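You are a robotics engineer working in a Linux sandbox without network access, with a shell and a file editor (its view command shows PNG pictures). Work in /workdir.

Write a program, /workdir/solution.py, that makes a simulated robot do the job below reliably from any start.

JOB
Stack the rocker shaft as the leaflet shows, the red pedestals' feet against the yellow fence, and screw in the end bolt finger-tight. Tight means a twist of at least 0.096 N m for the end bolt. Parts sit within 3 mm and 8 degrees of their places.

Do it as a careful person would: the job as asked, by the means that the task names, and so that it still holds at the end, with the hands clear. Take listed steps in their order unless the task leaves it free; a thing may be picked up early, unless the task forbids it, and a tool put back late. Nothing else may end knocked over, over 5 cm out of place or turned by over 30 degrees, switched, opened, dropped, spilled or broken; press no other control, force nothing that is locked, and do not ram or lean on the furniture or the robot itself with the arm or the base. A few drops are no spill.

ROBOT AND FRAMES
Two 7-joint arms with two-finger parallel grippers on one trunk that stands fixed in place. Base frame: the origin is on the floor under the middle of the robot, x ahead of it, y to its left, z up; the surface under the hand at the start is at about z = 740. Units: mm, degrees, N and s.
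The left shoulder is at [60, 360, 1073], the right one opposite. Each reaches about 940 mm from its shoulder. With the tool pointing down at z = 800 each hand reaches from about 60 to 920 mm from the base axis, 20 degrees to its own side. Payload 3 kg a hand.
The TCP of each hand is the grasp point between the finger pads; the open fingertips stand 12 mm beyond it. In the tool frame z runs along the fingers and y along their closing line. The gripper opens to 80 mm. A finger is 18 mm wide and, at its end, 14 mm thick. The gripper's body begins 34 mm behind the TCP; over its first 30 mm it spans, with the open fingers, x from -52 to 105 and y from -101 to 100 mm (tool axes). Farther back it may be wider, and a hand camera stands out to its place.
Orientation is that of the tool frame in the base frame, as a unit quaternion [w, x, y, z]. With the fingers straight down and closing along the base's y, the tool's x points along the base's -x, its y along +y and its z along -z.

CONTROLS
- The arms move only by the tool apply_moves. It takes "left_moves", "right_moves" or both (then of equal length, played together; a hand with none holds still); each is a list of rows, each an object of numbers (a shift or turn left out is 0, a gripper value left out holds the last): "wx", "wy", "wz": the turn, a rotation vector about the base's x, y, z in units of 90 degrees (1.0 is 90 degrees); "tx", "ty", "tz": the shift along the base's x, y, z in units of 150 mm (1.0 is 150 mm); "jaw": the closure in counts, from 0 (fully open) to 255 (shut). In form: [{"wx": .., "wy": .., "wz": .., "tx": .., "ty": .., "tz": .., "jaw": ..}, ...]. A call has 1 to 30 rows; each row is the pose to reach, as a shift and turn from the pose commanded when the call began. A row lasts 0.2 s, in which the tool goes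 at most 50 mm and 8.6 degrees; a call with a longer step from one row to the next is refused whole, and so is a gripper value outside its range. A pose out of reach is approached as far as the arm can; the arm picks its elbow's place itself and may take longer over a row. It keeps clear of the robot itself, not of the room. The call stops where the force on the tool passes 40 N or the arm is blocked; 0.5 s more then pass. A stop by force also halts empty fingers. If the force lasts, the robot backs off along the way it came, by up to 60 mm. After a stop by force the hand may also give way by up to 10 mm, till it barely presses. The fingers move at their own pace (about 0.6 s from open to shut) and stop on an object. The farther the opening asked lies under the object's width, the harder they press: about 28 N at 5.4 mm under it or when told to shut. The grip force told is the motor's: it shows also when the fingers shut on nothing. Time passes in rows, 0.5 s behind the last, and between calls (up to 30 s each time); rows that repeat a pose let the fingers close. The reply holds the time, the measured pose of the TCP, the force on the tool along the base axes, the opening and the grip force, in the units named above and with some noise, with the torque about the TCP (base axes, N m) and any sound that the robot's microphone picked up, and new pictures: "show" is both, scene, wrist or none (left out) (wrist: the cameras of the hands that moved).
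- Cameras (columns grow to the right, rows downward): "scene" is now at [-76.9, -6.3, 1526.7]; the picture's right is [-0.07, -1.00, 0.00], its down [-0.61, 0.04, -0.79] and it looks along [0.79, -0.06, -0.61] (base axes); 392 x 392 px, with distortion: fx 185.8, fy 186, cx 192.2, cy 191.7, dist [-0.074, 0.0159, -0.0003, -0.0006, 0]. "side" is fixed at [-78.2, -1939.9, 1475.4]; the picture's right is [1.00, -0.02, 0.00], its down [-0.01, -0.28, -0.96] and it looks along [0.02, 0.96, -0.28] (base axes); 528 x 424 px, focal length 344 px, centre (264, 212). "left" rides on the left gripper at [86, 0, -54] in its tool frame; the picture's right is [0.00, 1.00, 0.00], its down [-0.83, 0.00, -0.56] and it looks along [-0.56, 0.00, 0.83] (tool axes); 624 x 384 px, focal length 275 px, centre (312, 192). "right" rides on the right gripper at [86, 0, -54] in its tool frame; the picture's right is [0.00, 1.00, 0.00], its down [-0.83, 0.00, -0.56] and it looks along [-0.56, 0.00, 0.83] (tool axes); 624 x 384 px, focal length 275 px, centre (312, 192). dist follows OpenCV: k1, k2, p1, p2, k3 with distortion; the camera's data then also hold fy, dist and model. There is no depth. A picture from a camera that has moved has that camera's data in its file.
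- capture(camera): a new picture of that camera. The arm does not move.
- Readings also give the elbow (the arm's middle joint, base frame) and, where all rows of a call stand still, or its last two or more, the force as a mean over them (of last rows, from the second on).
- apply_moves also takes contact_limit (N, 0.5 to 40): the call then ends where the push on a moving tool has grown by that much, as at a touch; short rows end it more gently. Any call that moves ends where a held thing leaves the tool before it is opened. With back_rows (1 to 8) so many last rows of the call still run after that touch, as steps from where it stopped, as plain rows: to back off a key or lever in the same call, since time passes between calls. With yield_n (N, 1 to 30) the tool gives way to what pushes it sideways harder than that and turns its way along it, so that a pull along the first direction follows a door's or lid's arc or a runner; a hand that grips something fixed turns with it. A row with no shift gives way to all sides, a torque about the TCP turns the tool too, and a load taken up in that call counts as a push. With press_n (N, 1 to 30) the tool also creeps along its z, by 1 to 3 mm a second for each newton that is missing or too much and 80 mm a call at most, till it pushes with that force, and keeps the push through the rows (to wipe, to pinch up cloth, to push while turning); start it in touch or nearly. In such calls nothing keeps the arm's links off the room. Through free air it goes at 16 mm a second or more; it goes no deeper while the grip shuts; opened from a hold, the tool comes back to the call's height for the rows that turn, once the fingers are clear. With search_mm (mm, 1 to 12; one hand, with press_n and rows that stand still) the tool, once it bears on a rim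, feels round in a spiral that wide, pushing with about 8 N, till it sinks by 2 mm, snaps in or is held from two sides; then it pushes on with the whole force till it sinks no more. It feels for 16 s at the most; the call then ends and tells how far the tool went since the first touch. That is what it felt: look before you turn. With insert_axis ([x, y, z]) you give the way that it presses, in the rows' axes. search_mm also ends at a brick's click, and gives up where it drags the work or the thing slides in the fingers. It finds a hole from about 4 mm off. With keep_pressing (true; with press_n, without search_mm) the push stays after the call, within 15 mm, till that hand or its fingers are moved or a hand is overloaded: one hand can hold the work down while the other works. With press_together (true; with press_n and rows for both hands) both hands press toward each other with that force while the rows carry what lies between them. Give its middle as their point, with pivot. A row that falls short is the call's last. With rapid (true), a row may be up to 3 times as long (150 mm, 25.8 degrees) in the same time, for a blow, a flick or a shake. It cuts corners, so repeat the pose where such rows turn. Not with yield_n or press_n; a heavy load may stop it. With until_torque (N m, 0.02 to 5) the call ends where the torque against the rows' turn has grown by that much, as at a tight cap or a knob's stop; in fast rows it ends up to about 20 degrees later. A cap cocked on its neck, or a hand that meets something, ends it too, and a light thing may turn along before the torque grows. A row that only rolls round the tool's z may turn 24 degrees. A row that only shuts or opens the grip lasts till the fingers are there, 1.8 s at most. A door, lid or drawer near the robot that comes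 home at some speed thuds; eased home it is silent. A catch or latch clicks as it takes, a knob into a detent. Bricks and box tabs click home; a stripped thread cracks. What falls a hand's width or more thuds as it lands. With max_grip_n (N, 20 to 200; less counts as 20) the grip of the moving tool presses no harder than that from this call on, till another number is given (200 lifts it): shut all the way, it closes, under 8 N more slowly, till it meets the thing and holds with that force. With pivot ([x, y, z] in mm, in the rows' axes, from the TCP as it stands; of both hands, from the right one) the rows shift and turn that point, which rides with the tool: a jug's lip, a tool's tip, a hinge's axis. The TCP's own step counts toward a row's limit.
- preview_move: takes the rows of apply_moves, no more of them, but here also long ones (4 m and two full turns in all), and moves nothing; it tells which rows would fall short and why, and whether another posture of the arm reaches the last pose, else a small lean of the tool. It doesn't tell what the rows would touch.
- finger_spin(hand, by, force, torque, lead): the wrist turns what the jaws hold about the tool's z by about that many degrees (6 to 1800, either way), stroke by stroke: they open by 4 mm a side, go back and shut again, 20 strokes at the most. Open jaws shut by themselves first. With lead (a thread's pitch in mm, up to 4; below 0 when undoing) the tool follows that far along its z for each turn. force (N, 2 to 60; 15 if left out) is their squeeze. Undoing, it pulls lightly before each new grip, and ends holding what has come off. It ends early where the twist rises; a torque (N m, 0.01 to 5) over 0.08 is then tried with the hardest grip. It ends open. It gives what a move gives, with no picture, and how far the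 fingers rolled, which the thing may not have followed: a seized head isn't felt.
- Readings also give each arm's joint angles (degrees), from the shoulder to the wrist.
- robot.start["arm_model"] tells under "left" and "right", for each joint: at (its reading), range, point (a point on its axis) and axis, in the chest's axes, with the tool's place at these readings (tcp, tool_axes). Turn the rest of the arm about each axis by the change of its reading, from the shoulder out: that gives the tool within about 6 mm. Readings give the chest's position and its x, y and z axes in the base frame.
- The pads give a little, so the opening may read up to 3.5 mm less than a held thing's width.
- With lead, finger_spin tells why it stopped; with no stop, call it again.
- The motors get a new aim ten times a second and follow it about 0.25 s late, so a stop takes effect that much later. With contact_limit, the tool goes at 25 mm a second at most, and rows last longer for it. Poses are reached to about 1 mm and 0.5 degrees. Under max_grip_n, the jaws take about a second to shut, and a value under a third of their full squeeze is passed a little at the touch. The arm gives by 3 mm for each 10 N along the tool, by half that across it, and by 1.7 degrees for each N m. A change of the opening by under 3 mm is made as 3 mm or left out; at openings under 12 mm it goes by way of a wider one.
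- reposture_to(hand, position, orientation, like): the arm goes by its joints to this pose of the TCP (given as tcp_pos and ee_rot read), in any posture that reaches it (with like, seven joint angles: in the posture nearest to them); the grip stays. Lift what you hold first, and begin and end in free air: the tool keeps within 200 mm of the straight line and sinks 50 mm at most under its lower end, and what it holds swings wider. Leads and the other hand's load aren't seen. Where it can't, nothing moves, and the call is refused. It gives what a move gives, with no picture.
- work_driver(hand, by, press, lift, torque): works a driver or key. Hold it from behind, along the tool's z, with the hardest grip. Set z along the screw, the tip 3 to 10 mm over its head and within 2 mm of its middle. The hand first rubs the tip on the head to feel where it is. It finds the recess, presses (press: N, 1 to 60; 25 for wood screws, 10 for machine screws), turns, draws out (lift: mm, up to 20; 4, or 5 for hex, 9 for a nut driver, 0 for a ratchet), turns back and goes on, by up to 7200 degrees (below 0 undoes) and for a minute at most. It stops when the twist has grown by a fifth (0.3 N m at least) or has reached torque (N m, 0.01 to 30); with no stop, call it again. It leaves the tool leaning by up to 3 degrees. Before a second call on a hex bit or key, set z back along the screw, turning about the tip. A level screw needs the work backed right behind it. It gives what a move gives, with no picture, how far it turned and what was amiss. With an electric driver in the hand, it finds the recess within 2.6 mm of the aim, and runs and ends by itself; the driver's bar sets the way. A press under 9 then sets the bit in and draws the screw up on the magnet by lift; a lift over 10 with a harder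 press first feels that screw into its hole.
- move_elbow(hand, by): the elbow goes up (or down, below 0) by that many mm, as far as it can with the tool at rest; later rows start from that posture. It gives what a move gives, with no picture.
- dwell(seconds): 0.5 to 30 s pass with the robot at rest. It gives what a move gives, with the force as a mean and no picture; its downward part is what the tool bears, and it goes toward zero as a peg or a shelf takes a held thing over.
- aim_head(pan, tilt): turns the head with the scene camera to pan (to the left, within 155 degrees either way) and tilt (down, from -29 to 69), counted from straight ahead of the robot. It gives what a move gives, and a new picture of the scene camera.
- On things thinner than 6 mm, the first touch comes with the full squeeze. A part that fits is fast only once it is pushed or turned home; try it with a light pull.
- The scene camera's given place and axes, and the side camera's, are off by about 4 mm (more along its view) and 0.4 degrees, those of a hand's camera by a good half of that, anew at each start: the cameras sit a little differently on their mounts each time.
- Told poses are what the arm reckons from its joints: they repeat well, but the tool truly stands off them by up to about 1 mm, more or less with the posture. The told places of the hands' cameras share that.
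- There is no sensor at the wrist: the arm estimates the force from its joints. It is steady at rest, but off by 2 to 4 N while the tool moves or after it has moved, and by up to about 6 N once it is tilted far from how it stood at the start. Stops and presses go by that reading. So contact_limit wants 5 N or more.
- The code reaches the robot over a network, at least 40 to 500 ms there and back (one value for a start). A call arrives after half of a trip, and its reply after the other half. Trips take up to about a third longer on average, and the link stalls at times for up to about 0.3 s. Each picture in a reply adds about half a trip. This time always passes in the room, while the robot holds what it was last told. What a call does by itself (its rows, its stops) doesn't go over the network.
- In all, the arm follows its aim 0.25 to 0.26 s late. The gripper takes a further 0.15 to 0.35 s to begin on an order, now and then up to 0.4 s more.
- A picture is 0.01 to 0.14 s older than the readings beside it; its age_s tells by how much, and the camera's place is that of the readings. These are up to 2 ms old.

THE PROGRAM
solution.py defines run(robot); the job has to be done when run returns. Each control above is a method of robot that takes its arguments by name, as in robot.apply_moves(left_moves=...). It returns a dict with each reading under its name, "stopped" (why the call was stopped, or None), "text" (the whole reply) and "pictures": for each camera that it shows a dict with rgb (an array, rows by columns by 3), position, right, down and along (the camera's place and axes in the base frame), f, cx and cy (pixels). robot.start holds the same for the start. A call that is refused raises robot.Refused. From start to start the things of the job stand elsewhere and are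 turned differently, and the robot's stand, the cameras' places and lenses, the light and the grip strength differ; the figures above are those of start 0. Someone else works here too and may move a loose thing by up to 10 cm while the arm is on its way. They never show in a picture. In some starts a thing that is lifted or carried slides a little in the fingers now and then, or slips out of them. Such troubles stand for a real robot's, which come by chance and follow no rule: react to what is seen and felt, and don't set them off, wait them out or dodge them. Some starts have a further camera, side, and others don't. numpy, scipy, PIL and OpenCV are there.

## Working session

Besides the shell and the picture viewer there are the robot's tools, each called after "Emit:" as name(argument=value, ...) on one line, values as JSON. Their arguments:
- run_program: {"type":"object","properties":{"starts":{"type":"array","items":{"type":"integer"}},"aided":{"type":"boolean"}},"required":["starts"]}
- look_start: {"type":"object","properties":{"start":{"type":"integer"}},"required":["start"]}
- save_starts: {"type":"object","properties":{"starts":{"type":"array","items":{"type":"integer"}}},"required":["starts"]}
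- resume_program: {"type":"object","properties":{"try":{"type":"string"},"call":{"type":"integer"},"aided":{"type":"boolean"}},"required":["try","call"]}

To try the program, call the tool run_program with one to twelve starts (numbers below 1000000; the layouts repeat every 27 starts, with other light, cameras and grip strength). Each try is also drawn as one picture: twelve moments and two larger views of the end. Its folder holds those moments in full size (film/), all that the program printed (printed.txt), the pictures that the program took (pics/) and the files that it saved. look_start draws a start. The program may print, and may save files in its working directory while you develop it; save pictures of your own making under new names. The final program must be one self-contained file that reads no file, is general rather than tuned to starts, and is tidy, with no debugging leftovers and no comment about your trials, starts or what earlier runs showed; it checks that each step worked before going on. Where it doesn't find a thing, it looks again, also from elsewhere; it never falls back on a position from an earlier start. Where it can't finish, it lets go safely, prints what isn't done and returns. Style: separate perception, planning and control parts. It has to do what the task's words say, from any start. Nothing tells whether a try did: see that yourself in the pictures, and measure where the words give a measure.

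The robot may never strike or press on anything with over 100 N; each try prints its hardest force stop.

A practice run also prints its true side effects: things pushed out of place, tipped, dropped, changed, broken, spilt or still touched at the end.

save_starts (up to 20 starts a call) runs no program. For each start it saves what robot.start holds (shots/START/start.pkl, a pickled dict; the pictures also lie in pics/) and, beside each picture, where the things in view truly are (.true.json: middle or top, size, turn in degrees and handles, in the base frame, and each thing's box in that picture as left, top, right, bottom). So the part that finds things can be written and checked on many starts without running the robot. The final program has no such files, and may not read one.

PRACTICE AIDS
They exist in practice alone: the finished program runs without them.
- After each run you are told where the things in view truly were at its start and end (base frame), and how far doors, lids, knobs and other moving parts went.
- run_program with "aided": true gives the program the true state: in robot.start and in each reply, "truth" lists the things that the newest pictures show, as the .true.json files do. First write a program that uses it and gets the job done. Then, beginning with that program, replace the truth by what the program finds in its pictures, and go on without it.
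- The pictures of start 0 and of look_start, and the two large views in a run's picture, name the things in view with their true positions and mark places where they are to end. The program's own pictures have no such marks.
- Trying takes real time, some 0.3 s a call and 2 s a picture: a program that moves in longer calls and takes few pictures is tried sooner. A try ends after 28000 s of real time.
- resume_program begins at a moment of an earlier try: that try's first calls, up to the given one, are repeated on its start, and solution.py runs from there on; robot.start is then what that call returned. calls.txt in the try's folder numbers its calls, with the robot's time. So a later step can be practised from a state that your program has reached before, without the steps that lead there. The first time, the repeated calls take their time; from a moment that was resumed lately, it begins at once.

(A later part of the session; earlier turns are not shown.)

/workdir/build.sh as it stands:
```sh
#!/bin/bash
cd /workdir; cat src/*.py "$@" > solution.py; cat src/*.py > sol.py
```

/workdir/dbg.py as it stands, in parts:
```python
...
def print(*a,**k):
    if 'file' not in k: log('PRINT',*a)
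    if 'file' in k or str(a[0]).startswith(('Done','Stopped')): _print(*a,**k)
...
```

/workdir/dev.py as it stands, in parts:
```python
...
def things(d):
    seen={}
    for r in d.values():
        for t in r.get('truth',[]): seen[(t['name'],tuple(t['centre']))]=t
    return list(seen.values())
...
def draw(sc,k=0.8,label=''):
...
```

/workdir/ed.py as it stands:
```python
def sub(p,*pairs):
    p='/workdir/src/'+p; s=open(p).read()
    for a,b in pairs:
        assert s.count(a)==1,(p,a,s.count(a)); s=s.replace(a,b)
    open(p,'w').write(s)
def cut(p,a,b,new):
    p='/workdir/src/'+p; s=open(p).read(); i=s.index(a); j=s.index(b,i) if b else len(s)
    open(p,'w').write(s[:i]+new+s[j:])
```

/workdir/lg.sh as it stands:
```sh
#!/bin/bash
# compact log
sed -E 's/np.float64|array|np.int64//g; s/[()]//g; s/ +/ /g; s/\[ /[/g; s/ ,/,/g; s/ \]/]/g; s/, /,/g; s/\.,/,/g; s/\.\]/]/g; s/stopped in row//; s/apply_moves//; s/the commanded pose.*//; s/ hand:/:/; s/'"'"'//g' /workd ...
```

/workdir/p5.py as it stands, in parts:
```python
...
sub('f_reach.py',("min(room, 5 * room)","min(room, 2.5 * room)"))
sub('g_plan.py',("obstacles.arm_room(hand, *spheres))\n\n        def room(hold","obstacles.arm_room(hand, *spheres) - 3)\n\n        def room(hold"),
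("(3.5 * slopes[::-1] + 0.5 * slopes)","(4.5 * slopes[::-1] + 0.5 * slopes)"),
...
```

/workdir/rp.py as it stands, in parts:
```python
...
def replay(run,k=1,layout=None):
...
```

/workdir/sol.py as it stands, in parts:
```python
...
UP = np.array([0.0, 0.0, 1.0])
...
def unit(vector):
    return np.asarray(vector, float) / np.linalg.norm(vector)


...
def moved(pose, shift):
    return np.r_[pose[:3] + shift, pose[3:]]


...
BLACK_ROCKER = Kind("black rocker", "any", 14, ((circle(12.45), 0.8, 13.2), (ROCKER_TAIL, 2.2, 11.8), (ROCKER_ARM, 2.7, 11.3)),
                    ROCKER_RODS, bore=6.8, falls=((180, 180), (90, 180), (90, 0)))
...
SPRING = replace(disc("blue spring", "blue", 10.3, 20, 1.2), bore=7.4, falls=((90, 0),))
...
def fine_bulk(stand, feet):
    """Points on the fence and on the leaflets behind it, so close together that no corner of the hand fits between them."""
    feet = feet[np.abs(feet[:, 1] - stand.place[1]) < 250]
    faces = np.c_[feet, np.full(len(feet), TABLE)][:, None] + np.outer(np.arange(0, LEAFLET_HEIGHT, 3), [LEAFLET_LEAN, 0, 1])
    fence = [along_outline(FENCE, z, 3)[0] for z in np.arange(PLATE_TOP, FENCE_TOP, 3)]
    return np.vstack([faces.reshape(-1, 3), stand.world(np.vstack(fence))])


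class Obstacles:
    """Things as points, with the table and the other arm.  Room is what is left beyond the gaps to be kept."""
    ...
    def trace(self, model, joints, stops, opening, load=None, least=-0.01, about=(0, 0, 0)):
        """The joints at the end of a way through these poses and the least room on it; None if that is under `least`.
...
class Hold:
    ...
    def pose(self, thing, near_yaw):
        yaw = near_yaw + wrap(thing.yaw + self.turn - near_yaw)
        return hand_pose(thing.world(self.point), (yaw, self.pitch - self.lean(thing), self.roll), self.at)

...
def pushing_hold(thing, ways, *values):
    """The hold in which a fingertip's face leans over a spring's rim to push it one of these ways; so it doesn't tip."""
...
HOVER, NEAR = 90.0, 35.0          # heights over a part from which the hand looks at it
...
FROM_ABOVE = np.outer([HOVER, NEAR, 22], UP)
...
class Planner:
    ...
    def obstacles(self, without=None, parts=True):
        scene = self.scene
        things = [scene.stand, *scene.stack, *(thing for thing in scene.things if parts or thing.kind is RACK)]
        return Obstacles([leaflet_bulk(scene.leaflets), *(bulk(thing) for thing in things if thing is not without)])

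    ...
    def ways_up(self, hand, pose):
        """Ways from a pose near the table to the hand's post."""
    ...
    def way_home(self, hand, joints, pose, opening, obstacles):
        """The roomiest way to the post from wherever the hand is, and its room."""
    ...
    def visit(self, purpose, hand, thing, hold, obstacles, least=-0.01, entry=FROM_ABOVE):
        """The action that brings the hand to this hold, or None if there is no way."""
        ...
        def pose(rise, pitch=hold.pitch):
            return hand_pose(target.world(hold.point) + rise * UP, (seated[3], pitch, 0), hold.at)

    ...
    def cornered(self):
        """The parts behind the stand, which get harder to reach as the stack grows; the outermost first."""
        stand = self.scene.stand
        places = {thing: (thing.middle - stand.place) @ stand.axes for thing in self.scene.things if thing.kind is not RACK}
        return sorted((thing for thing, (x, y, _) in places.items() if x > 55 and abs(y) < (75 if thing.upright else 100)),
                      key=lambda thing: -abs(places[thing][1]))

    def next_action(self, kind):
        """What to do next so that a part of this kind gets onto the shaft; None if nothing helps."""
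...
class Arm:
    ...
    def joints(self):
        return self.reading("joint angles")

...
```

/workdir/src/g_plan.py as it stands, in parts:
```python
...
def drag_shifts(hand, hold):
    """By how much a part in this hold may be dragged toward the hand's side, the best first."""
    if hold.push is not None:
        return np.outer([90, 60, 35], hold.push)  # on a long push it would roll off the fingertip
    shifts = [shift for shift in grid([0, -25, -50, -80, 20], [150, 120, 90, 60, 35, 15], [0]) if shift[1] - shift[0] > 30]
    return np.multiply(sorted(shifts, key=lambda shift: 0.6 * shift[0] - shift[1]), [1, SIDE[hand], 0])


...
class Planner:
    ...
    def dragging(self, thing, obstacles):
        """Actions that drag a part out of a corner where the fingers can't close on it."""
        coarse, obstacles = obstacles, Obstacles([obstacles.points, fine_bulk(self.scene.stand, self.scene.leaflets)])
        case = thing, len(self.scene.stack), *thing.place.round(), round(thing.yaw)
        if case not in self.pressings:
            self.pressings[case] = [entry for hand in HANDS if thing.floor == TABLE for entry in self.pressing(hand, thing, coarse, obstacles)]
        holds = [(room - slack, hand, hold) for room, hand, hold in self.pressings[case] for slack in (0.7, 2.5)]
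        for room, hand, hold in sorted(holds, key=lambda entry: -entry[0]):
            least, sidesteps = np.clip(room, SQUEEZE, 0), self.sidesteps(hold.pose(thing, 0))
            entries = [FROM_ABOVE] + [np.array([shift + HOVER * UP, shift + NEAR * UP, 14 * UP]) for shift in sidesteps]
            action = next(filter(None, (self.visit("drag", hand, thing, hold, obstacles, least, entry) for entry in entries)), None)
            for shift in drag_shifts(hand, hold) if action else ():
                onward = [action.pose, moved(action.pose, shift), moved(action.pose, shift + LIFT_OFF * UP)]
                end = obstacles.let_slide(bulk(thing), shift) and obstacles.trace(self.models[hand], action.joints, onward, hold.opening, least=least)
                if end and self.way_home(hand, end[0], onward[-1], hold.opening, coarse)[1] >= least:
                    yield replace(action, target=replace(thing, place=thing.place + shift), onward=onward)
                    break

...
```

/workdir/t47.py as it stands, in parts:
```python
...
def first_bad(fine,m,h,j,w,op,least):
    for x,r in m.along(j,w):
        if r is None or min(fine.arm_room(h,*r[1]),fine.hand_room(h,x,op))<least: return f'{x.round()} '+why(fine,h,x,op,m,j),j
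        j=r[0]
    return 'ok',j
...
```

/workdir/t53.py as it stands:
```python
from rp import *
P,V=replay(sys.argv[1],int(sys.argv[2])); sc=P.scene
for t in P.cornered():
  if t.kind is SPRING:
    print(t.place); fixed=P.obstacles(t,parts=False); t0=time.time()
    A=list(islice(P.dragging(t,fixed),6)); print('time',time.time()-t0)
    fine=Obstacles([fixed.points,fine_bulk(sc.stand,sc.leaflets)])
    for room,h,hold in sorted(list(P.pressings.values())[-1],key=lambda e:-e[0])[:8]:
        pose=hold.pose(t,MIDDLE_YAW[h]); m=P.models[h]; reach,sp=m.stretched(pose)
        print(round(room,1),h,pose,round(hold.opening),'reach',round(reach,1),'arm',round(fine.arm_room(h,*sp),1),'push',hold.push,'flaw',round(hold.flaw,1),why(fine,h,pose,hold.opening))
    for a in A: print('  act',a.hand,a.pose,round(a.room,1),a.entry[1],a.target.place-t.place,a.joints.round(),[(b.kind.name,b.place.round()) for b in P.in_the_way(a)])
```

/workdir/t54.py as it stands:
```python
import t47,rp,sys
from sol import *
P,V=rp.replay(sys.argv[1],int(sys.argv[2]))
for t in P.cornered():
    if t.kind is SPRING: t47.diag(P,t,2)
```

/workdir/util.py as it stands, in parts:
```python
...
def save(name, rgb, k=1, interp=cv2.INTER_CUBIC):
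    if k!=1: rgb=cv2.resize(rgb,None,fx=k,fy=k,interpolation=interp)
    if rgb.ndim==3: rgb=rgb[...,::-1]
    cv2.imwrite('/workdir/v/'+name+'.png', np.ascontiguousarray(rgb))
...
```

```bash
cd /workdir; cat src/e_look.py src/d_fit.py; cat dbg.py; cat rp.py t47.py
```

```text
# ======================================================================================================
# Perception: close looks at a part on the table, in the hand and on the shaft
# ======================================================================================================

SEEN = 0.3  # under this score, close views don't show a thing


def table_spots(surroundings):
    """Places on the table top, well away from its edges."""
    beyond = np.pad(surroundings[10:], ((10, 0), (0, 0)), constant_values=True)  # the map begins at about the near edge
    cells = np.argwhere(~grown(beyond, 75)[::10, ::10]) * 10
    return np.c_[MAP_CORNER + MAP_CELL * cells, np.full(len(cells), TABLE)]


def on_table(views, thing):
    """The exact pose of a thing that should lie about there; None if it doesn't."""
    kind = thing.kind
    trials = [confirm(views, thing)]
    if trials[0][1] < kind.sure + 0.1 or not thing.upright or kind is BOLT:
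        trials.append(any_pose(views, kind, thing.spot))
    elif kind.slabs is BLACK_ROCKER.slabs:  # upside down it looks much the same
        trials.append(confirm(views, resting(kind, trials[0][0].spot, trials[0][0].yaw + 180, *kind.falls[0])))
    found, score = likeliest(views, trials)[0]
    if kind is BOLT and found.upright:
        found.yaw = thing.yaw + wrap(6 * (found.yaw - thing.yaw)) / 6
    found = fit_thing(views, found, (2, 2, 0.01, 4, 6 if found.leaning else 0.001))
    if found.on_its_head:
        found.yaw = thing.yaw
    if kind.round and not found.upright and abs(wrap(found.yaw - thing.yaw)) > 90:  # on its side, its ends are alike
        found = resting(kind, found.spot, found.yaw + 180, found.tilt)
    return found if score > (SEEN if abs(found.tilt - thing.tilt) < 25 else min(kind.sure, 0.42) - 0.05) else None


def in_hand(gripped, view, expected):
    """The pose of a held part, by how its edges have moved since the picture of the grip; None if they aren't found."""
    points, tangents = visible_edges(expected, gripped.eye)
    normals = normals_of(*(gripped.project(expected.world(p)) for p in (points, points + 0.1 * tangents)))
    band, doubled = span(4, 1)[:, None, None] * normals, (normals[:, 0] ** 2 - normals[:, 1] ** 2, 2 * normals.prod(1))
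    centre = expected.middle

    def posed(change):
        thing = replace(expected, yaw=expected.yaw + change[3], tilt=expected.tilt + change[4])
        return replace(thing, place=thing.place + centre - thing.middle + change[:3])

    def profiles(picture, change):
        pixels = (picture.project(posed(change).world(points)) + band).astype(np.float32)
        strength = sum(cv2.remap(image.astype(np.float32), pixels, None, cv2.INTER_LINEAR) * share
                       for image, share in zip(picture.grain, doubled))
        return unit((strength - strength.mean(0)).ravel())

    def cost(change):
        return 0.02 * np.log1p(np.sum((change / [1, 0.7, 2, 4, 5]) ** 2)) - before @ profiles(view, change)

    before = profiles(gripped, np.zeros(5))
    rough = min(grid([-2, 0, 2], [0], np.arange(-8, 3), span(6, 6), span(20, 4)), key=cost)
    simplex = rough + np.r_[np.zeros((1, 5)), np.diag([0.6, 0.4, 0.6, 2, 2])]
    best = minimize(cost, rough, method="Nelder-Mead", options=dict(initial_simplex=simplex, xatol=0.05, fatol=0.001))
    return posed(best.x) if -best.fun > SEEN else None


def on_shaft(view, target):
    """The height and turn of a part on the shaft; None if it isn't seen."""
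    yaws = [0] if target.kind.round else np.arange(-75, 52, 3)
    found, score = match_thing([view], target, grid(span(1, 1), span(1, 1), np.arange(-2, 12)), yaws)
    return fit_thing([view], found, (0.7, 0.7, 2, 4, 0.01)) if score > SEEN else None

# ======================================================================================================
# Perception: the exact pose of one thing
# ======================================================================================================


def hidden(kind, points, eye):
    """Which points the thing itself covers, all in the thing's frame."""
    rays = (eye - points) / np.linalg.norm(eye - points, axis=1, keepdims=True)
    spots = points[:, None] + np.array([0.3, 1.5, 3, 5, 8, 12, 17])[:, None] * rays[:, None]
    covered = np.zeros(spots.shape[:2], bool)
    for hull, (_, bottom, top) in zip(kind.hulls, kind.slabs):
        inside = (spots[..., :2] @ hull[:, :2].T + hull[:, 2]).max(-1) < -0.3
        covered |= inside & (spots[..., 2] > bottom - 0.01) & (spots[..., 2] < top + 0.01)
    return covered.any(1)


def visible_edges(thing, eye):
    """Points on the edges that a camera at `eye` sees of the thing, and their tangents, in the thing's frame."""
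    eye = (eye - thing.place) @ thing.axes
    kind, pieces = thing.kind, []
    for (points, tangents), (outline, bottom, top) in zip(kind.rims, kind.slabs):
        facing = np.cross(eye - points, tangents)[:, 2] > 0
        for z, open_to_eye in ((top, eye[2] > top), (bottom, eye[2] < bottom)):
            shown = facing | open_to_eye
            pieces.append((points[shown] + (z - top) * UP, tangents[shown]))
        sides = np.roll(outline, -1, 0) - outline
        unit_sides = sides / np.linalg.norm(sides, axis=1, keepdims=True)
        facing = (eye[0] - outline[:, 0]) * sides[:, 1] > (eye[1] - outline[:, 1]) * sides[:, 0]
        sharp = (unit_sides * np.roll(unit_sides, 1, 0)).sum(1) < 0.55
        for corner in outline[(facing != np.roll(facing, 1)) | facing & sharp]:
            if (top - bottom) * np.linalg.norm(eye[:2] - corner) > 3 * abs(eye[2]):
                heights = np.arange(bottom + 1.5, top - 1, max(2.5, (top - bottom) / 30))
                pieces.append((np.r_[corner, 0] + heights[:, None] * UP, np.tile(UP, (len(heights), 1))))
    if kind.bore:
        pieces.append(along_outline(circle(kind.bore), kind.slabs[0][2 if eye[2] > 0 else 1], 2.5))
    for start, end, radius in kind.rods:
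        start, axis = np.array(start, float), np.subtract(end, start)
        across = np.cross(axis, eye - start)
        shares = np.linspace(0.15, 0.85, max(3, int(np.linalg.norm(axis) / 2)))[:, None]
        for side in (-radius, radius):
            pieces.append((start + shares * axis + side * across / np.linalg.norm(across),
                           np.tile(axis / np.linalg.norm(axis), (len(shares), 1))))
    points, tangents = joined(*pieces)
    shown = ~hidden(kind, points, eye)
    return points[shown], tangents[shown]


def match_thing(views, guess, shifts, yaws=(0,), spins=(0,)):
    """Of these changes to the guessed pose, the one whose edges lie best on those of the pictures."""
    best = (-np.inf, guess)
    for yaw, spin in product(yaws, spins):
        thing, score = replace(guess, yaw=guess.yaw + yaw, spin=guess.spin + spin), 0
        for view in views:
            points, tangents = visible_edges(thing, view.eye)
            normals = normals_of(*(view.project(thing.world(p)) for p in (points, points + 0.1 * tangents)))
            pixels = view.project(thing.world(points) + shifts[:, None])
            doubled = np.c_[normals[:, 0] ** 2 - normals[:, 1] ** 2, 2 * normals[:, 0] * normals[:, 1]]
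            score = score + sum(view.lookup(image, pixels) * share for image, share in zip(view.grain, doubled.T)).mean(1)
        if score.max() > best[0]:
            best = (score.max(), replace(thing, place=thing.place + shifts[score.argmax()]))
    return best[1], best[0] / len(views)


def colour_share(views, thing):
    """How much of the thing has its colour in these pictures."""
    points = thing.middle + 0.85 * (thing.world(thing.kind.cloud) - thing.middle)
    shown, clear = np.sum([[view.lookup(image, view.project(points)).sum() for image in (view.colour(thing.kind.colour) * view.clear, view.clear)]
                           for view in views], 0)
    return shown / max(clear, 1)


def fit_thing(views, guess, spread):
    """Fine pose of a thing; `spread` tells how far x, y, z, yaw and spin may stray."""
    edges = [visible_edges(guess, view.eye) for view in views]

    def posed(change):
        return replace(guess, place=guess.place + change[:3], yaw=guess.yaw + change[3], spin=guess.spin + change[4])

    def model(change):
        thing = posed(change)
        return [(view.project(thing.world(points)), view.project(thing.world(points + 0.1 * tangents)))
                for view, (points, tangents) in zip(views, edges)]

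    return posed(fit_edges([view.contrast for view in views], model, np.zeros(5), np.array(spread, float), (3, 1.5, 1.5), 0.08,
                           usable=lambda k, pixels: views[k].lookup(views[k].clear, pixels)))

# ---------------- dev only: logging against truth ----------------
import pickle, time, os, traceback
np.set_printoptions(suppress=True,precision=1,linewidth=200)
cv2.setNumThreads(1)
G=dict(truth=[],t=0,n=0,k=0,reply=None)
def U_(a): return np.array([np.cos(np.radians(a)),np.sin(np.radians(a))])
def true_thing_(t):
    n=t['name']; c=np.array(t['centre'],float); y=t['yaw']
    K={'exhaust rocker':BLACK_ROCKER,'intake rocker':SILVER_ROCKER,'rocker pedestal':PEDESTAL,'oil feed banjo':BANJO,'spacer spring':SPRING,'copper ring':RING,'thrust washer':WASHER}.get(n,BOLT if 'bolt' in n else None)
    if K is None: return None
    if n.endswith('rocker'): c[:2]+=-5*U_(y)+2.2*U_(y+90)
    if 'pedestal' in n: c[:2]-=8.5*U_(y+90)
    if 'banjo' in n: c[:2]+=7.5*U_(y+90)
    c[2]=t['foot_top_z'][0]
    return Thing(K,c,wrap(y+90),t['tilt'])
def near_(kind,place):
    c=[t for t in map(true_thing_,G['truth']) if t and t.kind is kind]
    return min(c,key=lambda t:np.linalg.norm(t.place-place)) if c else None
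LOG=open('log.txt','w')
def log(*a): print(f"[{G['n']} {G['t']:.0f}]",*a,file=LOG,flush=True)
_print=print
def print(*a,**k):
    if 'file' not in k: log('PRINT',*a)
    if 'file' in k or str(a[0]).startswith(('Done','Stopped')): _print(*a,**k)
class Spy:
    def __init__(s,r): s.r=r; s.start=r.start; s.Refused=r.Refused
    def __getattr__(s,n):
        f=getattr(s.r,n)
        def g(**k):
            r=f(**k); G['n']+=1; G['t']=r.get('t',G['t']); G['reply']=r
            if r.get('truth') and r.get('pictures'): G['truth']=r['truth']
            h=k.get('hand') or ('left' if 'left_moves' in k else 'right')
            if r.get('stopped'): log('  stop',n,k.get('contact_limit'),np.array(r[h+'_tcp_pos']),np.array(r[h+'_wrist_force']),r[h+'_grip_width'],r['stopped'][:100])
            snd=[l for l in r['text'].split('\n') if 'sound' in l or 'heard' in l]
            if snd: log('  ',snd)
            return r
        return g
_vi=View.__init__
def vi(self,reply,hand,me):
    _vi(self,reply,hand,me); self.raw=(dict({k:v for k,v in reply.items() if k not in('text','pictures')},pictures={hand:dict(reply['pictures'][hand])}),hand,me)
View.__init__=vi
def keep_(tag,views,thing,extra=None):
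    G['k']+=1; pickle.dump(([v.raw for v in views],(thing.kind.name,thing.place,thing.yaw,thing.tilt,thing.spin),extra),open(f"{G['k']:03d}_{tag}.pkl",'wb')); return G['k']
def sc_(views,f): return match_thing(views,f,np.zeros((1,3)))[1] if f else 0
_ot=on_table
def on_table(views,thing):
    k=keep_('table',views,thing); f=_ot(views,thing); t=near_(thing.kind,(f or thing).place)
    log(f'  table#{k}',thing.kind.name,len(views),'s%.2f'%sc_(views,f),f and (f.place,round(f.yaw),f.tilt),'moved',f and f.place-thing.place,'err',f and t and (f.place-t.place,round(wrap(f.yaw-t.yaw),1),t.tilt)); return f
_ih=in_hand
def in_hand(g,view,e):
    k=keep_('hand',[g,view],e,(view.tcp,view.axes)); f=_ih(g,view,e); r,h,_=view.raw; t=near_(e.kind,np.array(r[h+'_tcp_pos']))
    log(f'  hand#{k}','s%.2f'%sc_([view],f),e.kind.name,f and (f.middle-e.middle,round(f.yaw,1),round(f.tilt,1)),'w',view.opening,'true tilt',t and t.tilt); return f
_os=on_shaft
def on_shaft(view,e):
    k=keep_('shaft',[view],e); f=_os(view,e); t=near_(e.kind,e.place)
    log(f'  shaft#{k}',e.kind.name,'s%.2f'%sc_([view],f),f and (f.place-e.place,round(f.yaw-e.yaw,1)),'true',t and (t.place-e.place,round(t.yaw,1),t.tilt)); return f
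_na=Planner.next_action
def na(self,kind):
    t0=time.process_time(); a=_na(self,kind)
    log('ACTION',len(self.scene.stack),kind.name,a and (a.purpose,a.hand,a.thing.kind.name,a.pose,'room %.0f'%a.room,'open %.0f'%a.hold.opening,a.target and (a.target.place,a.target.tilt)),'%.0fs'%(time.process_time()-t0)); return a
Planner.next_action=na
_mt=Job.map_table
def mt(self,views):
    ok=_mt(self,views); s=self.scene; k=keep_('survey',views,s.stand,len(s.stack))
    log(f'SURVEY#{k}',ok,len(s.things),s.stand.place,round(s.stand.yaw,1),s.shaft_ends,[(t.kind.name,t.place,t.tilt) for t in s.things if t.tilt or t.kind is BOLT]); return ok
Job.map_table=mt
_run=run
def run(robot):
    try: _run(Spy(robot))
    except Exception: log(traceback.format_exc()); raise
    import resource; u=resource.getrusage(resource.RUSAGE_SELF); log('cpu',u.ru_utime,'rss',u.ru_maxrss//1024)
_tr=Obstacles.trace
def tr(*a,**k):
    if time.process_time()>2400: raise RuntimeError('cpu watchdog')
    return _tr(*a,**k)
Obstacles.trace=tr
_pl=Arm.play
def pl(self,poses,*a,**k):
    ok=_pl(self,poses,*a,**k)
    if not ok and not self.reply['stopped']: log('  MISS',self.hand,poses[-1],self.pose,self.joints)
    return ok
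Arm.play=pl
# replay a kept survey -> planner
from dev import *
from sol import *
import sol,time,sys
cv2.setNumThreads(1)
def replay(run,k=1,layout=None):
    V,st,n=kept(f'/workdir/runs/{run}/{k:03d}_survey.pkl'); s=int(run.split('start')[1])
    sc=Scene(st,{h:st.place+[0,0,282] for h in HANDS},[])
    for kind in STACK[:n]: sc.stack.append(Thing(kind,np.r_[st.place[:2],sc.seat],st.yaw))
    f=f'/workdir/v/rp_{run}_{k}.pkl'; K={k.name:k for k in (*STACK,BOLT,RACK)}
    if not os.path.exists(f):
        M=TableMap(V,st,sum(t.kind.height for t in sc.stack)); sur,lf=find_surroundings(M)
        T=find_things(M,sur,[*STACK[n:],BOLT]); pickle.dump((lf,table_spots(sur),[(t.kind.name,t.place,t.yaw,t.tilt,t.spin) for t in T]),open(f,'wb'))
    sc.leaflets,sc.spots,T=pickle.load(open(f,'rb')); sc.things=[Thing(K[a],*b) for a,*b in T]
    s0=start(s%27); return Planner({h:ArmModel(s0,h) for h in HANDS},sc),V
def diag(P,t):
    sc=P.scene; print('cornered',t.kind.name,t.place,(t.place-sc.stand.place).round())
    fixed=P.obstacles(t,parts=False); t0=time.time()
    A=list(islice(P.dragging(t,fixed),4)); print('time',time.time()-t0)
    fine=Obstacles([fixed.points,fine_bulk(sc.stand,sc.leaflets)])
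    for room,h,hold in sorted(list(P.pressings.values())[-1],key=lambda e:-e[0])[:5]:
        pose=hold.pose(t,MIDDLE_YAW[h]); m=P.models[h]
        print(round(room,1),h,pose,round(hold.opening),'reach',round(m.stretched(pose)[0],1),why(fine,h,pose,hold.opening))
        least=min(room-2.5,0); hover=moved(pose,HOVER*UP)
        for way in list(P.ways_up(h,hover))[:10] if not A else ():
            w=way[::-1]+[pose]; msg='ok'; j=P.joints[h]
            for x,r in m.along(j,w):
                if r is None or min(fine.arm_room(h,*r[1]),fine.hand_room(h,x,hold.opening))<least: msg=f'{x.round()} '+why(fine,h,x,hold.opening,m,j); break
                j=r[0]
            print('      ',msg[:170])
    for a in A: print('  act',a.hand,a.pose,round(a.room,1),a.target.place-t.place,[(b.kind.name,b.place.round()) for b in P.in_the_way(a)])
if __name__=='__main__':
    P,V=replay(sys.argv[1],int(sys.argv[2])); sc=P.scene; save('lay_'+sys.argv[1],draw(sc,1.0))
    L=sc.leaflets; print(L[np.abs(L[:,1]-sc.stand.place[1])<220][::3].round().astype(int).tolist())
    for t in P.cornered():
        if t.kind is SPRING: diag(P,t)
from t20 import *
def first_bad(fine,m,h,j,w,op,least):
    for x,r in m.along(j,w):
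        if r is None or min(fine.arm_room(h,*r[1]),fine.hand_room(h,x,op))<least: return f'{x.round()} '+why(fine,h,x,op,m,j),j
        j=r[0]
    return 'ok',j
def diag(P,t,n=4):
    sc=P.scene; print('cornered',t.kind.name,t.place,(t.place-sc.stand.place).round())
    fixed=P.obstacles(t,parts=False); t0=time.time()
    A=list(islice(P.dragging(t,fixed),4)); print('time',time.time()-t0)
    fine=Obstacles([fixed.points,fine_bulk(sc.stand,sc.leaflets)])
    for k,(room,h,hold) in enumerate(sorted(list(P.pressings.values())[-1],key=lambda e:-e[0])[:6]):
        pose=hold.pose(t,MIDDLE_YAW[h]); m=P.models[h]
        print(round(room,1),h,pose,round(hold.opening),hold.push,'flaw %.1f'%hold.flaw,'reach',round(m.stretched(pose)[0],1),why(fine,h,pose,hold.opening))
        least=np.clip(room-2.5,SQUEEZE,0); J=None
        for entry in ([FROM_ABOVE]+[np.array([s+HOVER*UP,s+NEAR*UP,14*UP]) for s in P.sidesteps(pose)]) if not A and k<n else ():
          stops=[*(moved(pose,s) for s in entry),pose]; msgs=[]
          for way in P.ways_up(h,stops[0]):
            a,j=first_bad(fine,m,h,P.joints[h],way[::-1],hold.opening,least)
            if a=='ok':
                a,j=first_bad(fine,m,h,j,stops,hold.opening,least); msgs=['down '+a]
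                if a=='ok': J=j
                break
            msgs.append(a)
          print('    entry',entry[0].round(),msgs[0][:170])
        for s in drag_shifts(h,hold)[::-1][:12] if J is not None else ():
            print('      shift',s.round(),fine.let_slide(bulk(t),s),first_bad(fine,m,h,J,[pose,moved(pose,s),moved(pose,s+20*UP)],hold.opening,least)[0][:140])
    for a in A: print('  act',a.hand,a.pose,round(a.room,1),a.entry[0].round(),a.target.place-t.place,[(b.kind.name,b.place.round()) for b in P.in_the_way(a)])
if __name__=='__main__':
  s=int(sys.argv[1]); P=setup(s)
  for t in P.cornered():
    if t.kind.name.endswith(sys.argv[2]): diag(P,t)
```

```bash
cd /workdir; export OMP_NUM_THREADS=1; time python t54.py 038_start75 1 2>&1 | cut -c1-260 | head -60
```

```text
cornered blue spring [854.  -80.5 740. ] [144.  19.   0.]
time 56.1246440410614
-0.3 right [843.26 -50.99 811.02 200.   -26.41 -57.3 ] 80 [ 0.34 -0.94 -0.  ] flaw 0.0 reach 19.5  table ends -0.3
    entry [ 0.  0. 90.] down ok
    entry [ -20. -120.   90.] down ok
    entry [  20. -120.   90.] down ok
    entry [ -60. -120.   90.] down ok
    entry [  0. -70.  90.] down ok
    entry [-40. -60.  90.] down ok
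    entry [-15. -30.  90.] down ok
      shift [ 12. -33.  -0.] True ok
      shift [ 21. -56.  -0.] True [ 864. -107.  811.  200.  -26.  -57.] cam:-4.3@[ 960. -160.  848.] table ends -0.3 UNREACH
      shift [ 31. -85.  -0.] True [ 866. -114.  811.  200.  -26.  -57.] cam:-6.1@[ 960. -165.  848.] table ends -0.3 UNREACH
-2.5 right [897.48 -78.09 803.86 -83.99 -49.71  43.61] 80 [-0.99 -0.1  -0.  ] flaw 0.0 reach -0.3 
    entry [ 0.  0. 90.] down [897. -78. 839. -84. -50.  44.]  arm0,2:-2 j[-6. 85. 49. 44. 19. 33. 38.]
    entry [ -20. -120.   90.] down [897. -78. 804. -84. -50.  44.]  UNREACH
    entry [  20. -120.   90.] down [897. -78. 804. -84. -50.  44.]  UNREACH
    entry [ -60. -120.   90.] down [897. -78. 804. -84. -50.  44.]  UNREACH
    entry [  0. -70.  90.] down [897. -78. 804. -84. -50.  44.]  UNREACH
    entry [-40. -60.  90.] down [897. -78. 804. -84. -50.  44.]  UNREACH
    entry [-15. -30.  90.] down [897. -78. 804. -84. -50.  44.]  UNREACH
-8.3 left [ 840.86 -110.31  810.39 -200.    -49.57   56.9 ] 80 [ 0.34  0.94 -0.  ] flaw 0.0 reach -3.1 body:-3.5@[751. -81. 910.] ends:-1.2@[751. -86. 916.] plug:-0.0@[751. -81. 829.] hdl:-8.2@[742. -80. 907.] table ends -8.3
-8.6 left [805.81 -93.99 773.19  99.15 -58.03   0.53] 80 [-0.17  0.98 -0.  ] flaw 0.0 reach -3.3 f0:-7.2@[ 761. -104.  775.] f1:-6.5@[751. -94. 775.] f2:-8.6@[747. -80. 784.] body:-8.6@[742. -80. 808.] ends:-5.9@[742. -80. 805.]
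-8.6 left [805.8  -93.98 773.19  99.14 -58.05   0.53] 80 [-0.17  0.98 -0.  ] flaw 0.0 reach -3.3 f0:-7.2@[ 761. -104.  775.] f1:-6.5@[751. -94. 775.] f2:-8.6@[747. -80. 784.] body:-8.6@[742. -80. 808.] ends:-5.9@[742. -80. 805.]
-9.8 right [805.16 -82.73 774.33 -81.47 -62.02  -2.41] 80 [ 0.07 -1.   -0.  ] flaw 0.5 reach -3.8 F0:-2.3@[751. -81. 772.] F1:-6.0@[751. -97. 784.] F2:-9.1@[ 751. -112.  787.] body:-9.8@[ 749. -120.  808.] ends:-8.2@[ 749. -120.  808.] table plug 1.6
real	0m58.927s
user	0m58.728s
sys	0m0.163s
```

```bash
cd /workdir; export OMP_NUM_THREADS=1; cat > t56.py <<'E'
from rp import *
import t47
P,V=replay('038_start75',1); sc=P.scene; h='right'; m=P.models[h]
t=[t for t in P.cornered() if t.kind is SPRING][0]
coarse=P.obstacles(t,parts=False); fine=Obstacles([coarse.points,fine_bulk(sc.stand,sc.leaflets)])
way=np.array([0.34,-0.94,0]); way=unit(way)
hold=pushing_hold(t,way[None],200,-26.41,-57.3,80); pose=hold.pose(t,72); print(pose)
sidesteps=P.sidesteps(pose)
entries = [FROM_ABOVE] + [np.array([shift + HOVER * UP, shift + NEAR * UP, 14 * UP]) for shift in sidesteps]
for e in entries:
    a=P.visit('drag',h,t,hold,fine,-2.8,e)
    if not a: print('no'); continue
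    for L in (35,45):
        on=[pose,moved(pose,L*hold.push),moved(pose,L*hold.push+20*UP)]; end=fine.trace(m,a.joints,on,80,least=-30)
        print(e[0],a.joints.round(),L,end and (round(end[1],1),round(P.way_home(h,end[0],on[-1],80,coarse)[1],1)))
for way in list(P.ways_up(h,on[-1]))[:10]: print('       ',t47.first_bad(coarse,m,h,a.joints,way,80,-2)[0][:150])
print([(x.kind.name,x.place.round()) for x in sc.things if x.place[0]>740])
print(sc.leaflets[np.abs(sc.leaflets[:,1]+100)<200][::4].round())
save('lay21',draw(sc,1.0))
E
time python t56.py 2>&1 | cut -c1-260
```

```text
[843.26 -50.99 811.02 200.   -26.41 -57.3 ]
[ 0.  0. 90.] [ -17.   95.   70.   54.  -15.   39. -191.] 35 None
[ 0.  0. 90.] [ -17.   95.   70.   54.  -15.   39. -191.] 45 None
[ -20. -120.   90.] [ -16.   93.   67.   54.  -10.   39. -193.] 35 (np.float64(-0.3), np.float64(16.9))
[ -20. -120.   90.] [ -16.   93.   67.   54.  -10.   39. -193.] 45 (np.float64(-1.8), np.float64(16.9))
[  20. -120.   90.] [ -16.   93.   68.   54.  -11.   39. -192.] 35 (np.float64(-0.3), np.float64(16.9))
[  20. -120.   90.] [ -16.   93.   68.   54.  -11.   39. -192.] 45 (np.float64(-1.8), np.float64(16.9))
[ -60. -120.   90.] [ -15.   92.   66.   54.   -8.   39. -194.] 35 (np.float64(-0.3), np.float64(16.9))
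[ -60. -120.   90.] [ -15.   92.   66.   54.   -8.   39. -194.] 45 (np.float64(-1.8), np.float64(16.9))
[  0. -70.  90.] [ -16.   94.   69.   54.  -13.   39. -192.] 35 (np.float64(-0.3), np.float64(16.9))
[  0. -70.  90.] [ -16.   94.   69.   54.  -13.   39. -192.] 45 (np.float64(-1.8), np.float64(16.9))
[-40. -60.  90.] [ -16.   94.   68.   54.  -12.   39. -192.] 35 (np.float64(-0.3), np.float64(16.9))
[-40. -60.  90.] [ -16.   94.   68.   54.  -12.   39. -192.] 45 (np.float64(-1.8), np.float64(16.9))
[-15. -30.  90.] [ -16.   94.   69.   54.  -14.   39. -191.] 35 (np.float64(-0.3), np.float64(16.9))
[-15. -30.  90.] [ -16.   94.   69.   54.  -14.   39. -191.] 45 (np.float64(-1.8), np.float64(16.9))
        ok
        ok
        ok
        ok
        ok
        ok
        ok
        ok
        [ 786. -117.  957.  200.  -26.  -57.] body:-3.4@[ 751. -120. 1010.] ends:1.5@[ 751. -120. 1010.] arm0,8:54 j[ -41.   76.   73.   90.  -14.   33. -181.
        [ 786. -117.  957.  200.  -26.  -57.] body:-3.4@[ 751. -120. 1010.] ends:1.5@[ 751. -120. 1010.] arm0,8:54 j[ -41.   76.   73.   90.  -14.   33. -181.
[('red pedestal', array([ 804., -352.,  740.])), ('red pedestal', array([ 762., -251.,  740.])), ('blue spring', array([ 840., -296.,  740.])), ('blue spring', array([854., -80., 740.])), ('silver rocker', array([ 791., -106.,  740.])), ('silver rocker', array
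[[ 900. -296.]
 [ 900. -278.]
 [ 900. -260.]
 [ 900. -242.]
 [ 900. -224.]
 [ 900. -206.]
 [ 900. -188.]
 [ 900. -170.]
 [ 900. -152.]
 [ 900. -134.]
 [ 900. -116.]
 [ 910.   10.]
 [ 867.   28.]
 [ 867.   46.]
 [ 867.   64.]
 [ 867.   82.]]
real	0m4.559s
user	0m4.443s
sys	0m0.100s
```

```bash
cd /workdir; export OMP_NUM_THREADS=1; cat t20.py; cat > e_.py <<'E'
from ed import *
sub('g_plan.py',('''            action = next(filter(None, (self.visit("drag", hand, thing, hold, obstacles, least, entry) for entry in entries)), None)
            for shift in drag_shifts(hand, hold) if action else ():
''','''            actions = filter(None, (self.visit("drag", hand, thing, hold, obstacles, least, entry) for entry in entries))
            for shift, action in product(drag_shifts(hand, hold), islice(actions, 2)):
'''))
E
python e_.py; ./build.sh dbg.py; time python t53.py 038_start75 1 | cut -c1-250
```

```text
# offline dry run of the planner
from dev import *
from sol import *
import sol, time, sys
from multiprocessing import Pool
BOLTS={4:([457,-131],-70,109),15:([515,-263],21,109),6:([549,-460],0,180),9:([552,-334],0,180)}
def setup(s):
    sc=scene(s); st=start(s); m={h:ArmModel(st,h) for h in HANDS}; P=Planner(m,sc); ob=P.obstacles()
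    for t in sc.things:
        if t.kind is BOLT and s in BOLTS: p,y,tl=BOLTS[s]; b=resting(BOLT,np.r_[p,740.],y,tl); t.place,t.yaw,t.tilt,t.spin=b.place,b.yaw,b.tilt,0
    return P
def one(s):
    t0=time.time(); P=setup(s); sc=P.scene; o=[]; n=0
    for kind in (*STACK,BOLT):
        while True:
            a=P.next_action(kind); n+=1
            if a is None or n>45: return f'{s} FAIL {kind.name} {[(t.place-sc.stand.place).round() for t in sc.things if t.kind is kind]} '+' '.join(o)+f' t={time.time()-t0:.0f}'
            sc.things.remove(a.thing); k=a.thing.kind.name.split()[-1][:2]
            if a.purpose=='stack':
                th=P.threading(a.hand,kind,a.hold); sc.stack.append(th.target)
                fall=tool_point(th.release,a.hold.at)[2]-th.target.world(a.hold.point)[2]
                if V: o.append(f'{k}{a.hand[0]}{a.hold.pitch:.0f}{"s" if th.swing else ""}/{fall:.0f}')
                break
            if a.target.upright: a.target=resting(a.target.kind,a.target.spot*[1,1,0]+[0,0,740],a.target.yaw)
            sc.things.append(a.target)
            o.append(f'[{a.purpose[0]}{k}{a.hand[0]}'+(f' {(a.thing.place-sc.stand.place)[:2].round()} r{a.room:.0f}' if a.purpose=='drag' else f'{a.pose[4]:.0f}'+(f'>{a.target.tilt}' if a.thing.tilt else ''))+']')
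    return f'{s} ok '+''.join(o)+f' t={time.time()-t0:.0f}'
V=0
if __name__=='__main__':
  with Pool(2) as p:
    for l in p.imap(one,list(map(int,sys.argv[1:])) or range(27)): print(l,flush=True)
[854.  -80.5 740. ]
time 56.981146812438965
-0.3 right [843.26 -50.99 811.02 200.   -26.41 -57.3 ] 80 reach 19.5 arm 2.7 push [ 0.34 -0.94 -0.  ] flaw 0.0  table ends -0.3
-2.5 right [897.48 -78.09 803.86 -83.99 -49.71  43.61] 80 reach -0.3 arm 1.9 push [-0.99 -0.1  -0.  ] flaw 0.0 
-8.3 left [ 840.86 -110.31  810.39 -200.    -49.57   56.9 ] 80 reach -3.1 arm 17.6 push [ 0.34  0.94 -0.  ] flaw 0.0 body:-3.5@[751. -81. 910.] ends:-1.2@[751. -86. 916.] plug:-0.0@[751. -81. 829.] hdl:-8.2@[742. -80. 907.] table ends -8.3
-8.6 left [805.81 -93.99 773.19  99.15 -58.03   0.53] 80 reach -3.3 arm 46.2 push [-0.17  0.98 -0.  ] flaw 0.0 f0:-7.2@[ 761. -104.  775.] f1:-6.5@[751. -94. 775.] f2:-8.6@[747. -80. 784.] body:-8.6@[742. -80. 808.] ends:-5.9@[742. -80. 805.]
-8.6 left [805.8  -93.98 773.19  99.14 -58.05   0.53] 80 reach -3.3 arm 46.2 push [-0.17  0.98 -0.  ] flaw 0.0 f0:-7.2@[ 761. -104.  775.] f1:-6.5@[751. -94. 775.] f2:-8.6@[747. -80. 784.] body:-8.6@[742. -80. 808.] ends:-5.9@[742. -80. 805.]
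-9.8 right [805.16 -82.73 774.33 -81.47 -62.02  -2.41] 80 reach -3.8 arm 39.9 push [ 0.07 -1.   -0.  ] flaw 0.5 F0:-2.3@[751. -81. 772.] F1:-6.0@[751. -97. 784.] F2:-9.1@[ 751. -112.  787.] body:-9.8@[ 749. -120.  808.] ends:-8.2@[ 749. -120.  808.] 
-10.5 right [865.14 -79.53 775.44 175.28 -38.43  35.48] 0 reach -4.2 arm 0.9 push [-0.94 -0.34 -0.  ] flaw 0.0  table ends -7.8
-11.1 right [855.03 -60.63 790.53 -12.    -4.74  53.45] 32 reach -4.5 arm -7.0 push [-0.21 -0.98 -0.  ] flaw 0.0 cam:-11.1@[ 751. -103.  829.] table ends -10.5
  act right [843.26 -50.99 811.02 200.   -26.41 -57.3 ] 30.0 [ -20. -120.   35.] [ 11.97 -32.89   0.  ] [ -16.   93.   67.   54.  -10.   39. -193.] []
  act right [843.26 -50.99 811.02 200.   -26.41 -57.3 ] 30.0 [ -20. -120.   35.] [ 11.97 -32.89   0.  ] [ -16.   93.   67.   54.  -10.   39. -193.] []
real	0m58.307s
user	0m58.046s
sys	0m0.206s
```

```bash
cd /workdir; export OMP_NUM_THREADS=1; cat > t57.py <<'E'
from rp import *
P,V=replay(sys.argv[1],int(sys.argv[2])); sc=P.scene; n=0
while n<14:
    n+=1; t0=time.time(); a=P.next_action(BLACK_ROCKER)
    if a is None: print('NONE'); break
    print(a.purpose,a.hand,a.thing.kind.name,(a.thing.place-sc.stand.place).round(),a.pose.round(),'room',round(a.room,1),'->',a.target and (a.target.place-sc.stand.place).round(),'%.0fs'%(time.time()-t0),flush=True)
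    if a.purpose=='stack': break
    sc.things.remove(a.thing); sc.things.append(a.target)
print([(t.kind.name,(t.place-sc.stand.place).round()) for t in P.cornered()])
E
(python t57.py 038_start75 1 > o1.txt 2>&1 &) ; python t57.py 038_start78 1 > o2.txt 2>&1; sleep 60; cat o1.txt o2.txt | cut -c1-220
```

```text
drag right blue spring [144.  19.   0.] [843. -51. 811. 200. -26. -57.] room 30.0 -> [156. -13.   0.] 65s
drag right blue spring [156. -13.   0.] [857. -79. 809. 194. -29. -53.] room 17.5 -> [165. -47.   0.] 68s
drag right blue spring [165. -47.   0.] [ 885. -113.  809.  -24.   -0.   52.] room 10.4 -> [ 128. -130.    0.] 60s
carry right red pedestal [  77. -139.    0.] [ 836. -180.  755.  176.  -12.    0.] room 7.0 -> [-250. -115.    0.] 67s
drag right blue spring [92. -6.  0.] [847. -28. 807.  12.  16.  57.] room 30.0 -> [104. -65.   0.] 3s
drag right blue spring [104. -65.   0.] [863. -69. 802.   4.  13.  39.] room 13.0 -> [ 110. -154.    0.] 63s
stack left black rocker [ 70. 289.   0.] [ 833.  234.  755. -171.  -15.    0.] room 30.0 -> None 1s
[]
```

```bash
cd /workdir; cat o1.txt | cut -c1-220; for r in runs/038_start* runs/034_start*; do [ -f $r/log.txt ] || continue; n=$(basename $r); echo == $n; ./lg.sh $n | grep -B3 -A3 -E "MISS|stop None" | grep -E "ACTION|MISS|stop None|shaft#|hand#" | cut -c1-230 | head -14; done
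```

```text
drag right blue spring [144.  19.   0.] [843. -51. 811. 200. -26. -57.] room 30.0 -> [156. -13.   0.] 65s
drag right blue spring [156. -13.   0.] [857. -79. 809. 194. -29. -53.] room 17.5 -> [165. -47.   0.] 68s
drag right blue spring [165. -47.   0.] [ 885. -113.  809.  -24.   -0.   52.] room 10.4 -> [ 128. -130.    0.] 60s
== 038_start36
== 038_start37
== 038_start38
== 038_start40
== 038_start42
== 038_start53
[525 1129] hand#105 s0.28 silver rocker [0.1,-0,0],-0.0,-0.6 w 67.6 true tilt 19
[532 1142] MISS left [706.3 -104.5 1006.7 -180.1 -75. 0] [711.4 -109.7 1006.5 -180.1 -74.9 0.5] [25.9 38.5 19.2 90.3 -117. 48.9 -54.2]
[537 1150] shaft#106 silver rocker s0.40 [-0,-0.4,1],30.7 true [0.2,-0.1,1.3],30.0,0
[537 1150] shaft#107 black rocker s0.00 None true [0.9,-0.4,1.3],1.0,0
[537 1150] shaft#108 silver rocker s0.40 [-0,-0.4,1],30.7 true [0.2,-0.1,1.3],30.0,0
== 038_start75
[198 681] hand#29 s0.36 silver rocker [0,-0.1,-0.2],-0.1,-0.4 w 67.7 true tilt 19
[204 695] MISS left [705.6 -105.1 1007.5 -179.9 -79. 0] [713.3 -108. 1008.7 -179.7 -79. 0.1] [26.8 38.7 18.7 90.9 -120.8 52.6 -51.1]
[210 710] shaft#30 silver rocker s0.43 [-0.2,-0.2,-0.4],35.0 true [0.1,0.5,0.1],35.0,0
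[210 710] shaft#31 black rocker s0.00 None true [1.3,-0.2,-0.1],1.0,0
[210 710] shaft#32 silver rocker s0.43 [-0.2,-0.2,-0.4],35.0 true [0.1,0.5,0.1],35.0,0
[261 830] hand#42 s0.31 silver rocker [0,-0,-0],-0.2,0.1 w 67.7 true tilt 19
[267 842] MISS left [705.7 -105.1 1007.5 -179.8 -79. 0] [711.8 -111.1 1008.5 -179.9 -78.8 0.2] [27.4 38.7 18.3 90.7 -120.5 52.2 -51]
[273 856] shaft#43 silver rocker s0.42 [-0.8,-0.2,0.3],38.3 true [0.9,0.4,0.1],38.0,0
[273 856] shaft#44 silver rocker s0.41 [-0.5,0.2,0.4],1.1 true [1.3,0.1,0.1],1.0,0
[273 856] shaft#45 silver rocker s0.42 [-0.8,-0.2,0.3],38.3 true [0.9,0.4,0.1],38.0,0
== 038_start78
== 034_start15
== 034_start21
[124 409] hand#21 s0.24 silver rocker [0.2,-0,-0],-0.0,-0.9 w 67.5 true tilt 19
[131 425] MISS left [699.9 -94.9 962.9 -179.2 -75. -0.3] [691. -92.7 960.8 -180.8 -75.5 -1] [26.6 38.3 18. 96.7 -122.2 51.5 -47.7]
[135 436] shaft#22 silver rocker s0.40 [-1.1,0.1,2.5],43.5 true [0.3,0.2,1.8],43.0,0
[135 436] shaft#23 black rocker s0.00 None true [0.5,0.1,1],4.0,0
[135 436] shaft#24 silver rocker s0.40 [-1.1,0.1,2.5],43.5 true [0.3,0.2,1.8],43.0,0
[138 443] MISS left [634.6 -100. 1107. -180. -34.2 0] [641.5 -101.4 1107.6 -178.5 -33.7 -0.6] [13.8 26.1 35.1 89.9 -49.9 53. -109.8]
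[144 455] shaft#25 black rocker s0.00 None true [1.7,-0,1],2.0,0
[144 455] shaft#26 silver rocker s0.44 [-0.7,-0.1,2],41.8 true [0.4,0.3,1.8],41.0,0
[330 912] hand#83 s0.41 black rocker [-0.1,0,-0.1],0.3,-0.6 w 67.8 true tilt 19
[336 926] MISS right [705.3 -104.9 1006.6 179.8 -79. 0] [711.5 -109.9 1006. 179.4 -79.1 0.1] [15. 19.8 10.3 117.1 -141.1 43.2 -29.3]
[342 939] shaft#84 black rocker s0.44 [1.5,-0.3,0.5],42.3 true [1,0.1,1],41.0,0
[342 939] shaft#85 silver rocker s0.00 None true [0.6,0,1.8],-33.0,0
[342 939] shaft#86 black rocker s0.44 [1.5,-0.3,0.5],42.3 true [1,0.1,1],41.0,0
== 034_start24
== 034_start26
```

```bash
cd /workdir; ./lg.sh 038_start75 | awk -F'[][ ]' '$2>=190 && $2<=215' | cut -c1-260; echo; ./lg.sh 038_start53 | awk -F'[][ ]' '$2>=520 && $2<=537' | cut -c1-260; echo; ./lg.sh 034_start21 | awk -F'[][ ]' '($2>=118 && $2<=135)||($2>=326 && $2<=342)' | cut -c1-260; sed -n 196,210p runs/038_start75/calls.txt | cut -c1-300; ps aux | grep t57 | head -3
```

```text
[192 664] table#27 silver rocker 1 s0.57 [524.7,-67.5,740],88,0.0 moved [0.7 0.5 0] err [-0.4,0.2,0],0.3,0
[193 667] table#28 silver rocker 2 s0.58 [524.8,-67.5,740],88,0.0 moved [0.1 -0. 0] err [-0.3,0.1,0],0.2,0
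[198 681] hand#29 s0.36 silver rocker [0,-0.1,-0.2],-0.1,-0.4 w 67.7 true tilt 19
[202 692] stop  None [684.7 -88.1 1005.6] [-25.4 19.8 2.7] 22.8  9 left: the force on the tool passed its limit at 40 N the readings are from 
[204 695] MISS left [705.6 -105.1 1007.5 -179.9 -79. 0] [713.3 -108. 1008.7 -179.7 -79. 0.1] [26.8 38.7 18.7 90.9 -120.8 52.6 -51.1]
[210 710] shaft#30 silver rocker s0.43 [-0.2,-0.2,-0.4],35.0 true [0.1,0.5,0.1],35.0,0
[210 710] shaft#31 black rocker s0.00 None true [1.3,-0.2,-0.1],1.0,0
[210 710] shaft#32 silver rocker s0.43 [-0.2,-0.2,-0.4],35.0 true [0.1,0.5,0.1],35.0,0
[211 713] shaft#33 silver rocker s0.47 [-1.5,-0.2,0.7],35.2 true [0.1,0.5,0.1],35.0,0
[214 721] stop  7 [687.6 -106.6 814.4] [-2.7 -0.7 0.5] 33.5  21 left: the force on the tool changed by as much as was asked; the commanded 
[215 723] shaft#34 silver rocker s0.49 [-1.1,-0,0.4],1.3 true [1.3,0.1,0.1],1.0,0

[520 1118] table#104 silver rocker 2 s0.58 [762.8,114.9,740],33,0.0 moved [-0. -0.1 -0] err [0.7,0.5,-0],-0.1,0
[525 1129] hand#105 s0.28 silver rocker [0.1,-0,0],-0.0,-0.6 w 67.6 true tilt 19
[529 1138] stop  None [696.2 -92.1 1004.5] [-20.3 18.3 -1.9] 38.9  9 left: the held thing left the tool; 
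[532 1142] MISS left [706.3 -104.5 1006.7 -180.1 -75. 0] [711.4 -109.7 1006.5 -180.1 -74.9 0.5] [25.9 38.5 19.2 90.3 -117. 48.9 -54.2]
[537 1150] shaft#106 silver rocker s0.40 [-0,-0.4,1],30.7 true [0.2,-0.1,1.3],30.0,0
[537 1150] shaft#107 black rocker s0.00 None true [0.9,-0.4,1.3],1.0,0
[537 1150] shaft#108 silver rocker s0.40 [-0,-0.4,1],30.7 true [0.2,-0.1,1.3],30.0,0

[118 391] table#19 silver rocker 1 s0.58 [525.7,-67.7,740],89,0.0 moved [1.2 0.3 0] err [0.6,-0,0],1.0,0
[119 395] table#20 silver rocker 2 s0.56 [525.2,-67.5,740],88,0.0 moved [-0.4 0.2 0] err [0.2,0.2,0],0.3,0
[124 409] hand#21 s0.24 silver rocker [0.2,-0,-0],-0.0,-0.9 w 67.5 true tilt 19
[130 422] stop  20 [699.9 -94.9 962.9] [-25.8 29.9 -0.9] 45.1  4 left: the force on the tool changed by as much as was asked; the commanded p
[131 425] MISS left [699.9 -94.9 962.9 -179.2 -75. -0.3] [691. -92.7 960.8 -180.8 -75.5 -1] [26.6 38.3 18. 96.7 -122.2 51.5 -47.7]
[135 436] shaft#22 silver rocker s0.40 [-1.1,0.1,2.5],43.5 true [0.3,0.2,1.8],43.0,0
[135 436] shaft#23 black rocker s0.00 None true [0.5,0.1,1],4.0,0
[135 436] shaft#24 silver rocker s0.40 [-1.1,0.1,2.5],43.5 true [0.3,0.2,1.8],43.0,0
[330 912] hand#83 s0.41 black rocker [-0.1,0,-0.1],0.3,-0.6 w 67.8 true tilt 19
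[334 922] stop  None [695.1 -92.9 1005.1] [-10.2 6.5 2.2] 37.5  9 right: the held thing left the tool; 
[336 926] MISS right [705.3 -104.9 1006.6 179.8 -79. 0] [711.5 -109.9 1006. 179.4 -79.1 0.1] [15. 19.8 10.3 117.1 -141.1 43.2 -29.3]
[342 939] shaft#84 black rocker s0.44 [1.5,-0.3,0.5],42.3 true [1,0.1,1],41.0,0
[342 939] shaft#85 silver rocker s0.00 None true [0.6,0,1.8],-33.0,0
[342 939] shaft#86 black rocker s0.44 [1.5,-0.3,0.5],42.3 true [1,0.1,1],41.0,0
196 673.5 s apply_moves
197 675.2 s apply_moves
198 681.0 s apply_moves
199 683.4 s apply_moves
200 684.6 s apply_moves
201 687.2 s apply_moves
202 691.6 s apply_moves
203 694.2 s apply_moves
204 695.3 s apply_moves
205 696.4 s apply_moves
206 697.5 s apply_moves
207 705.6 s apply_moves
208 707.1 s apply_moves
209 708.9 s apply_moves
210 710.0 s apply_moves
agent    10520  0.0  0.0   4320  2696 ?        S    08:33   0:00 grep t57
```

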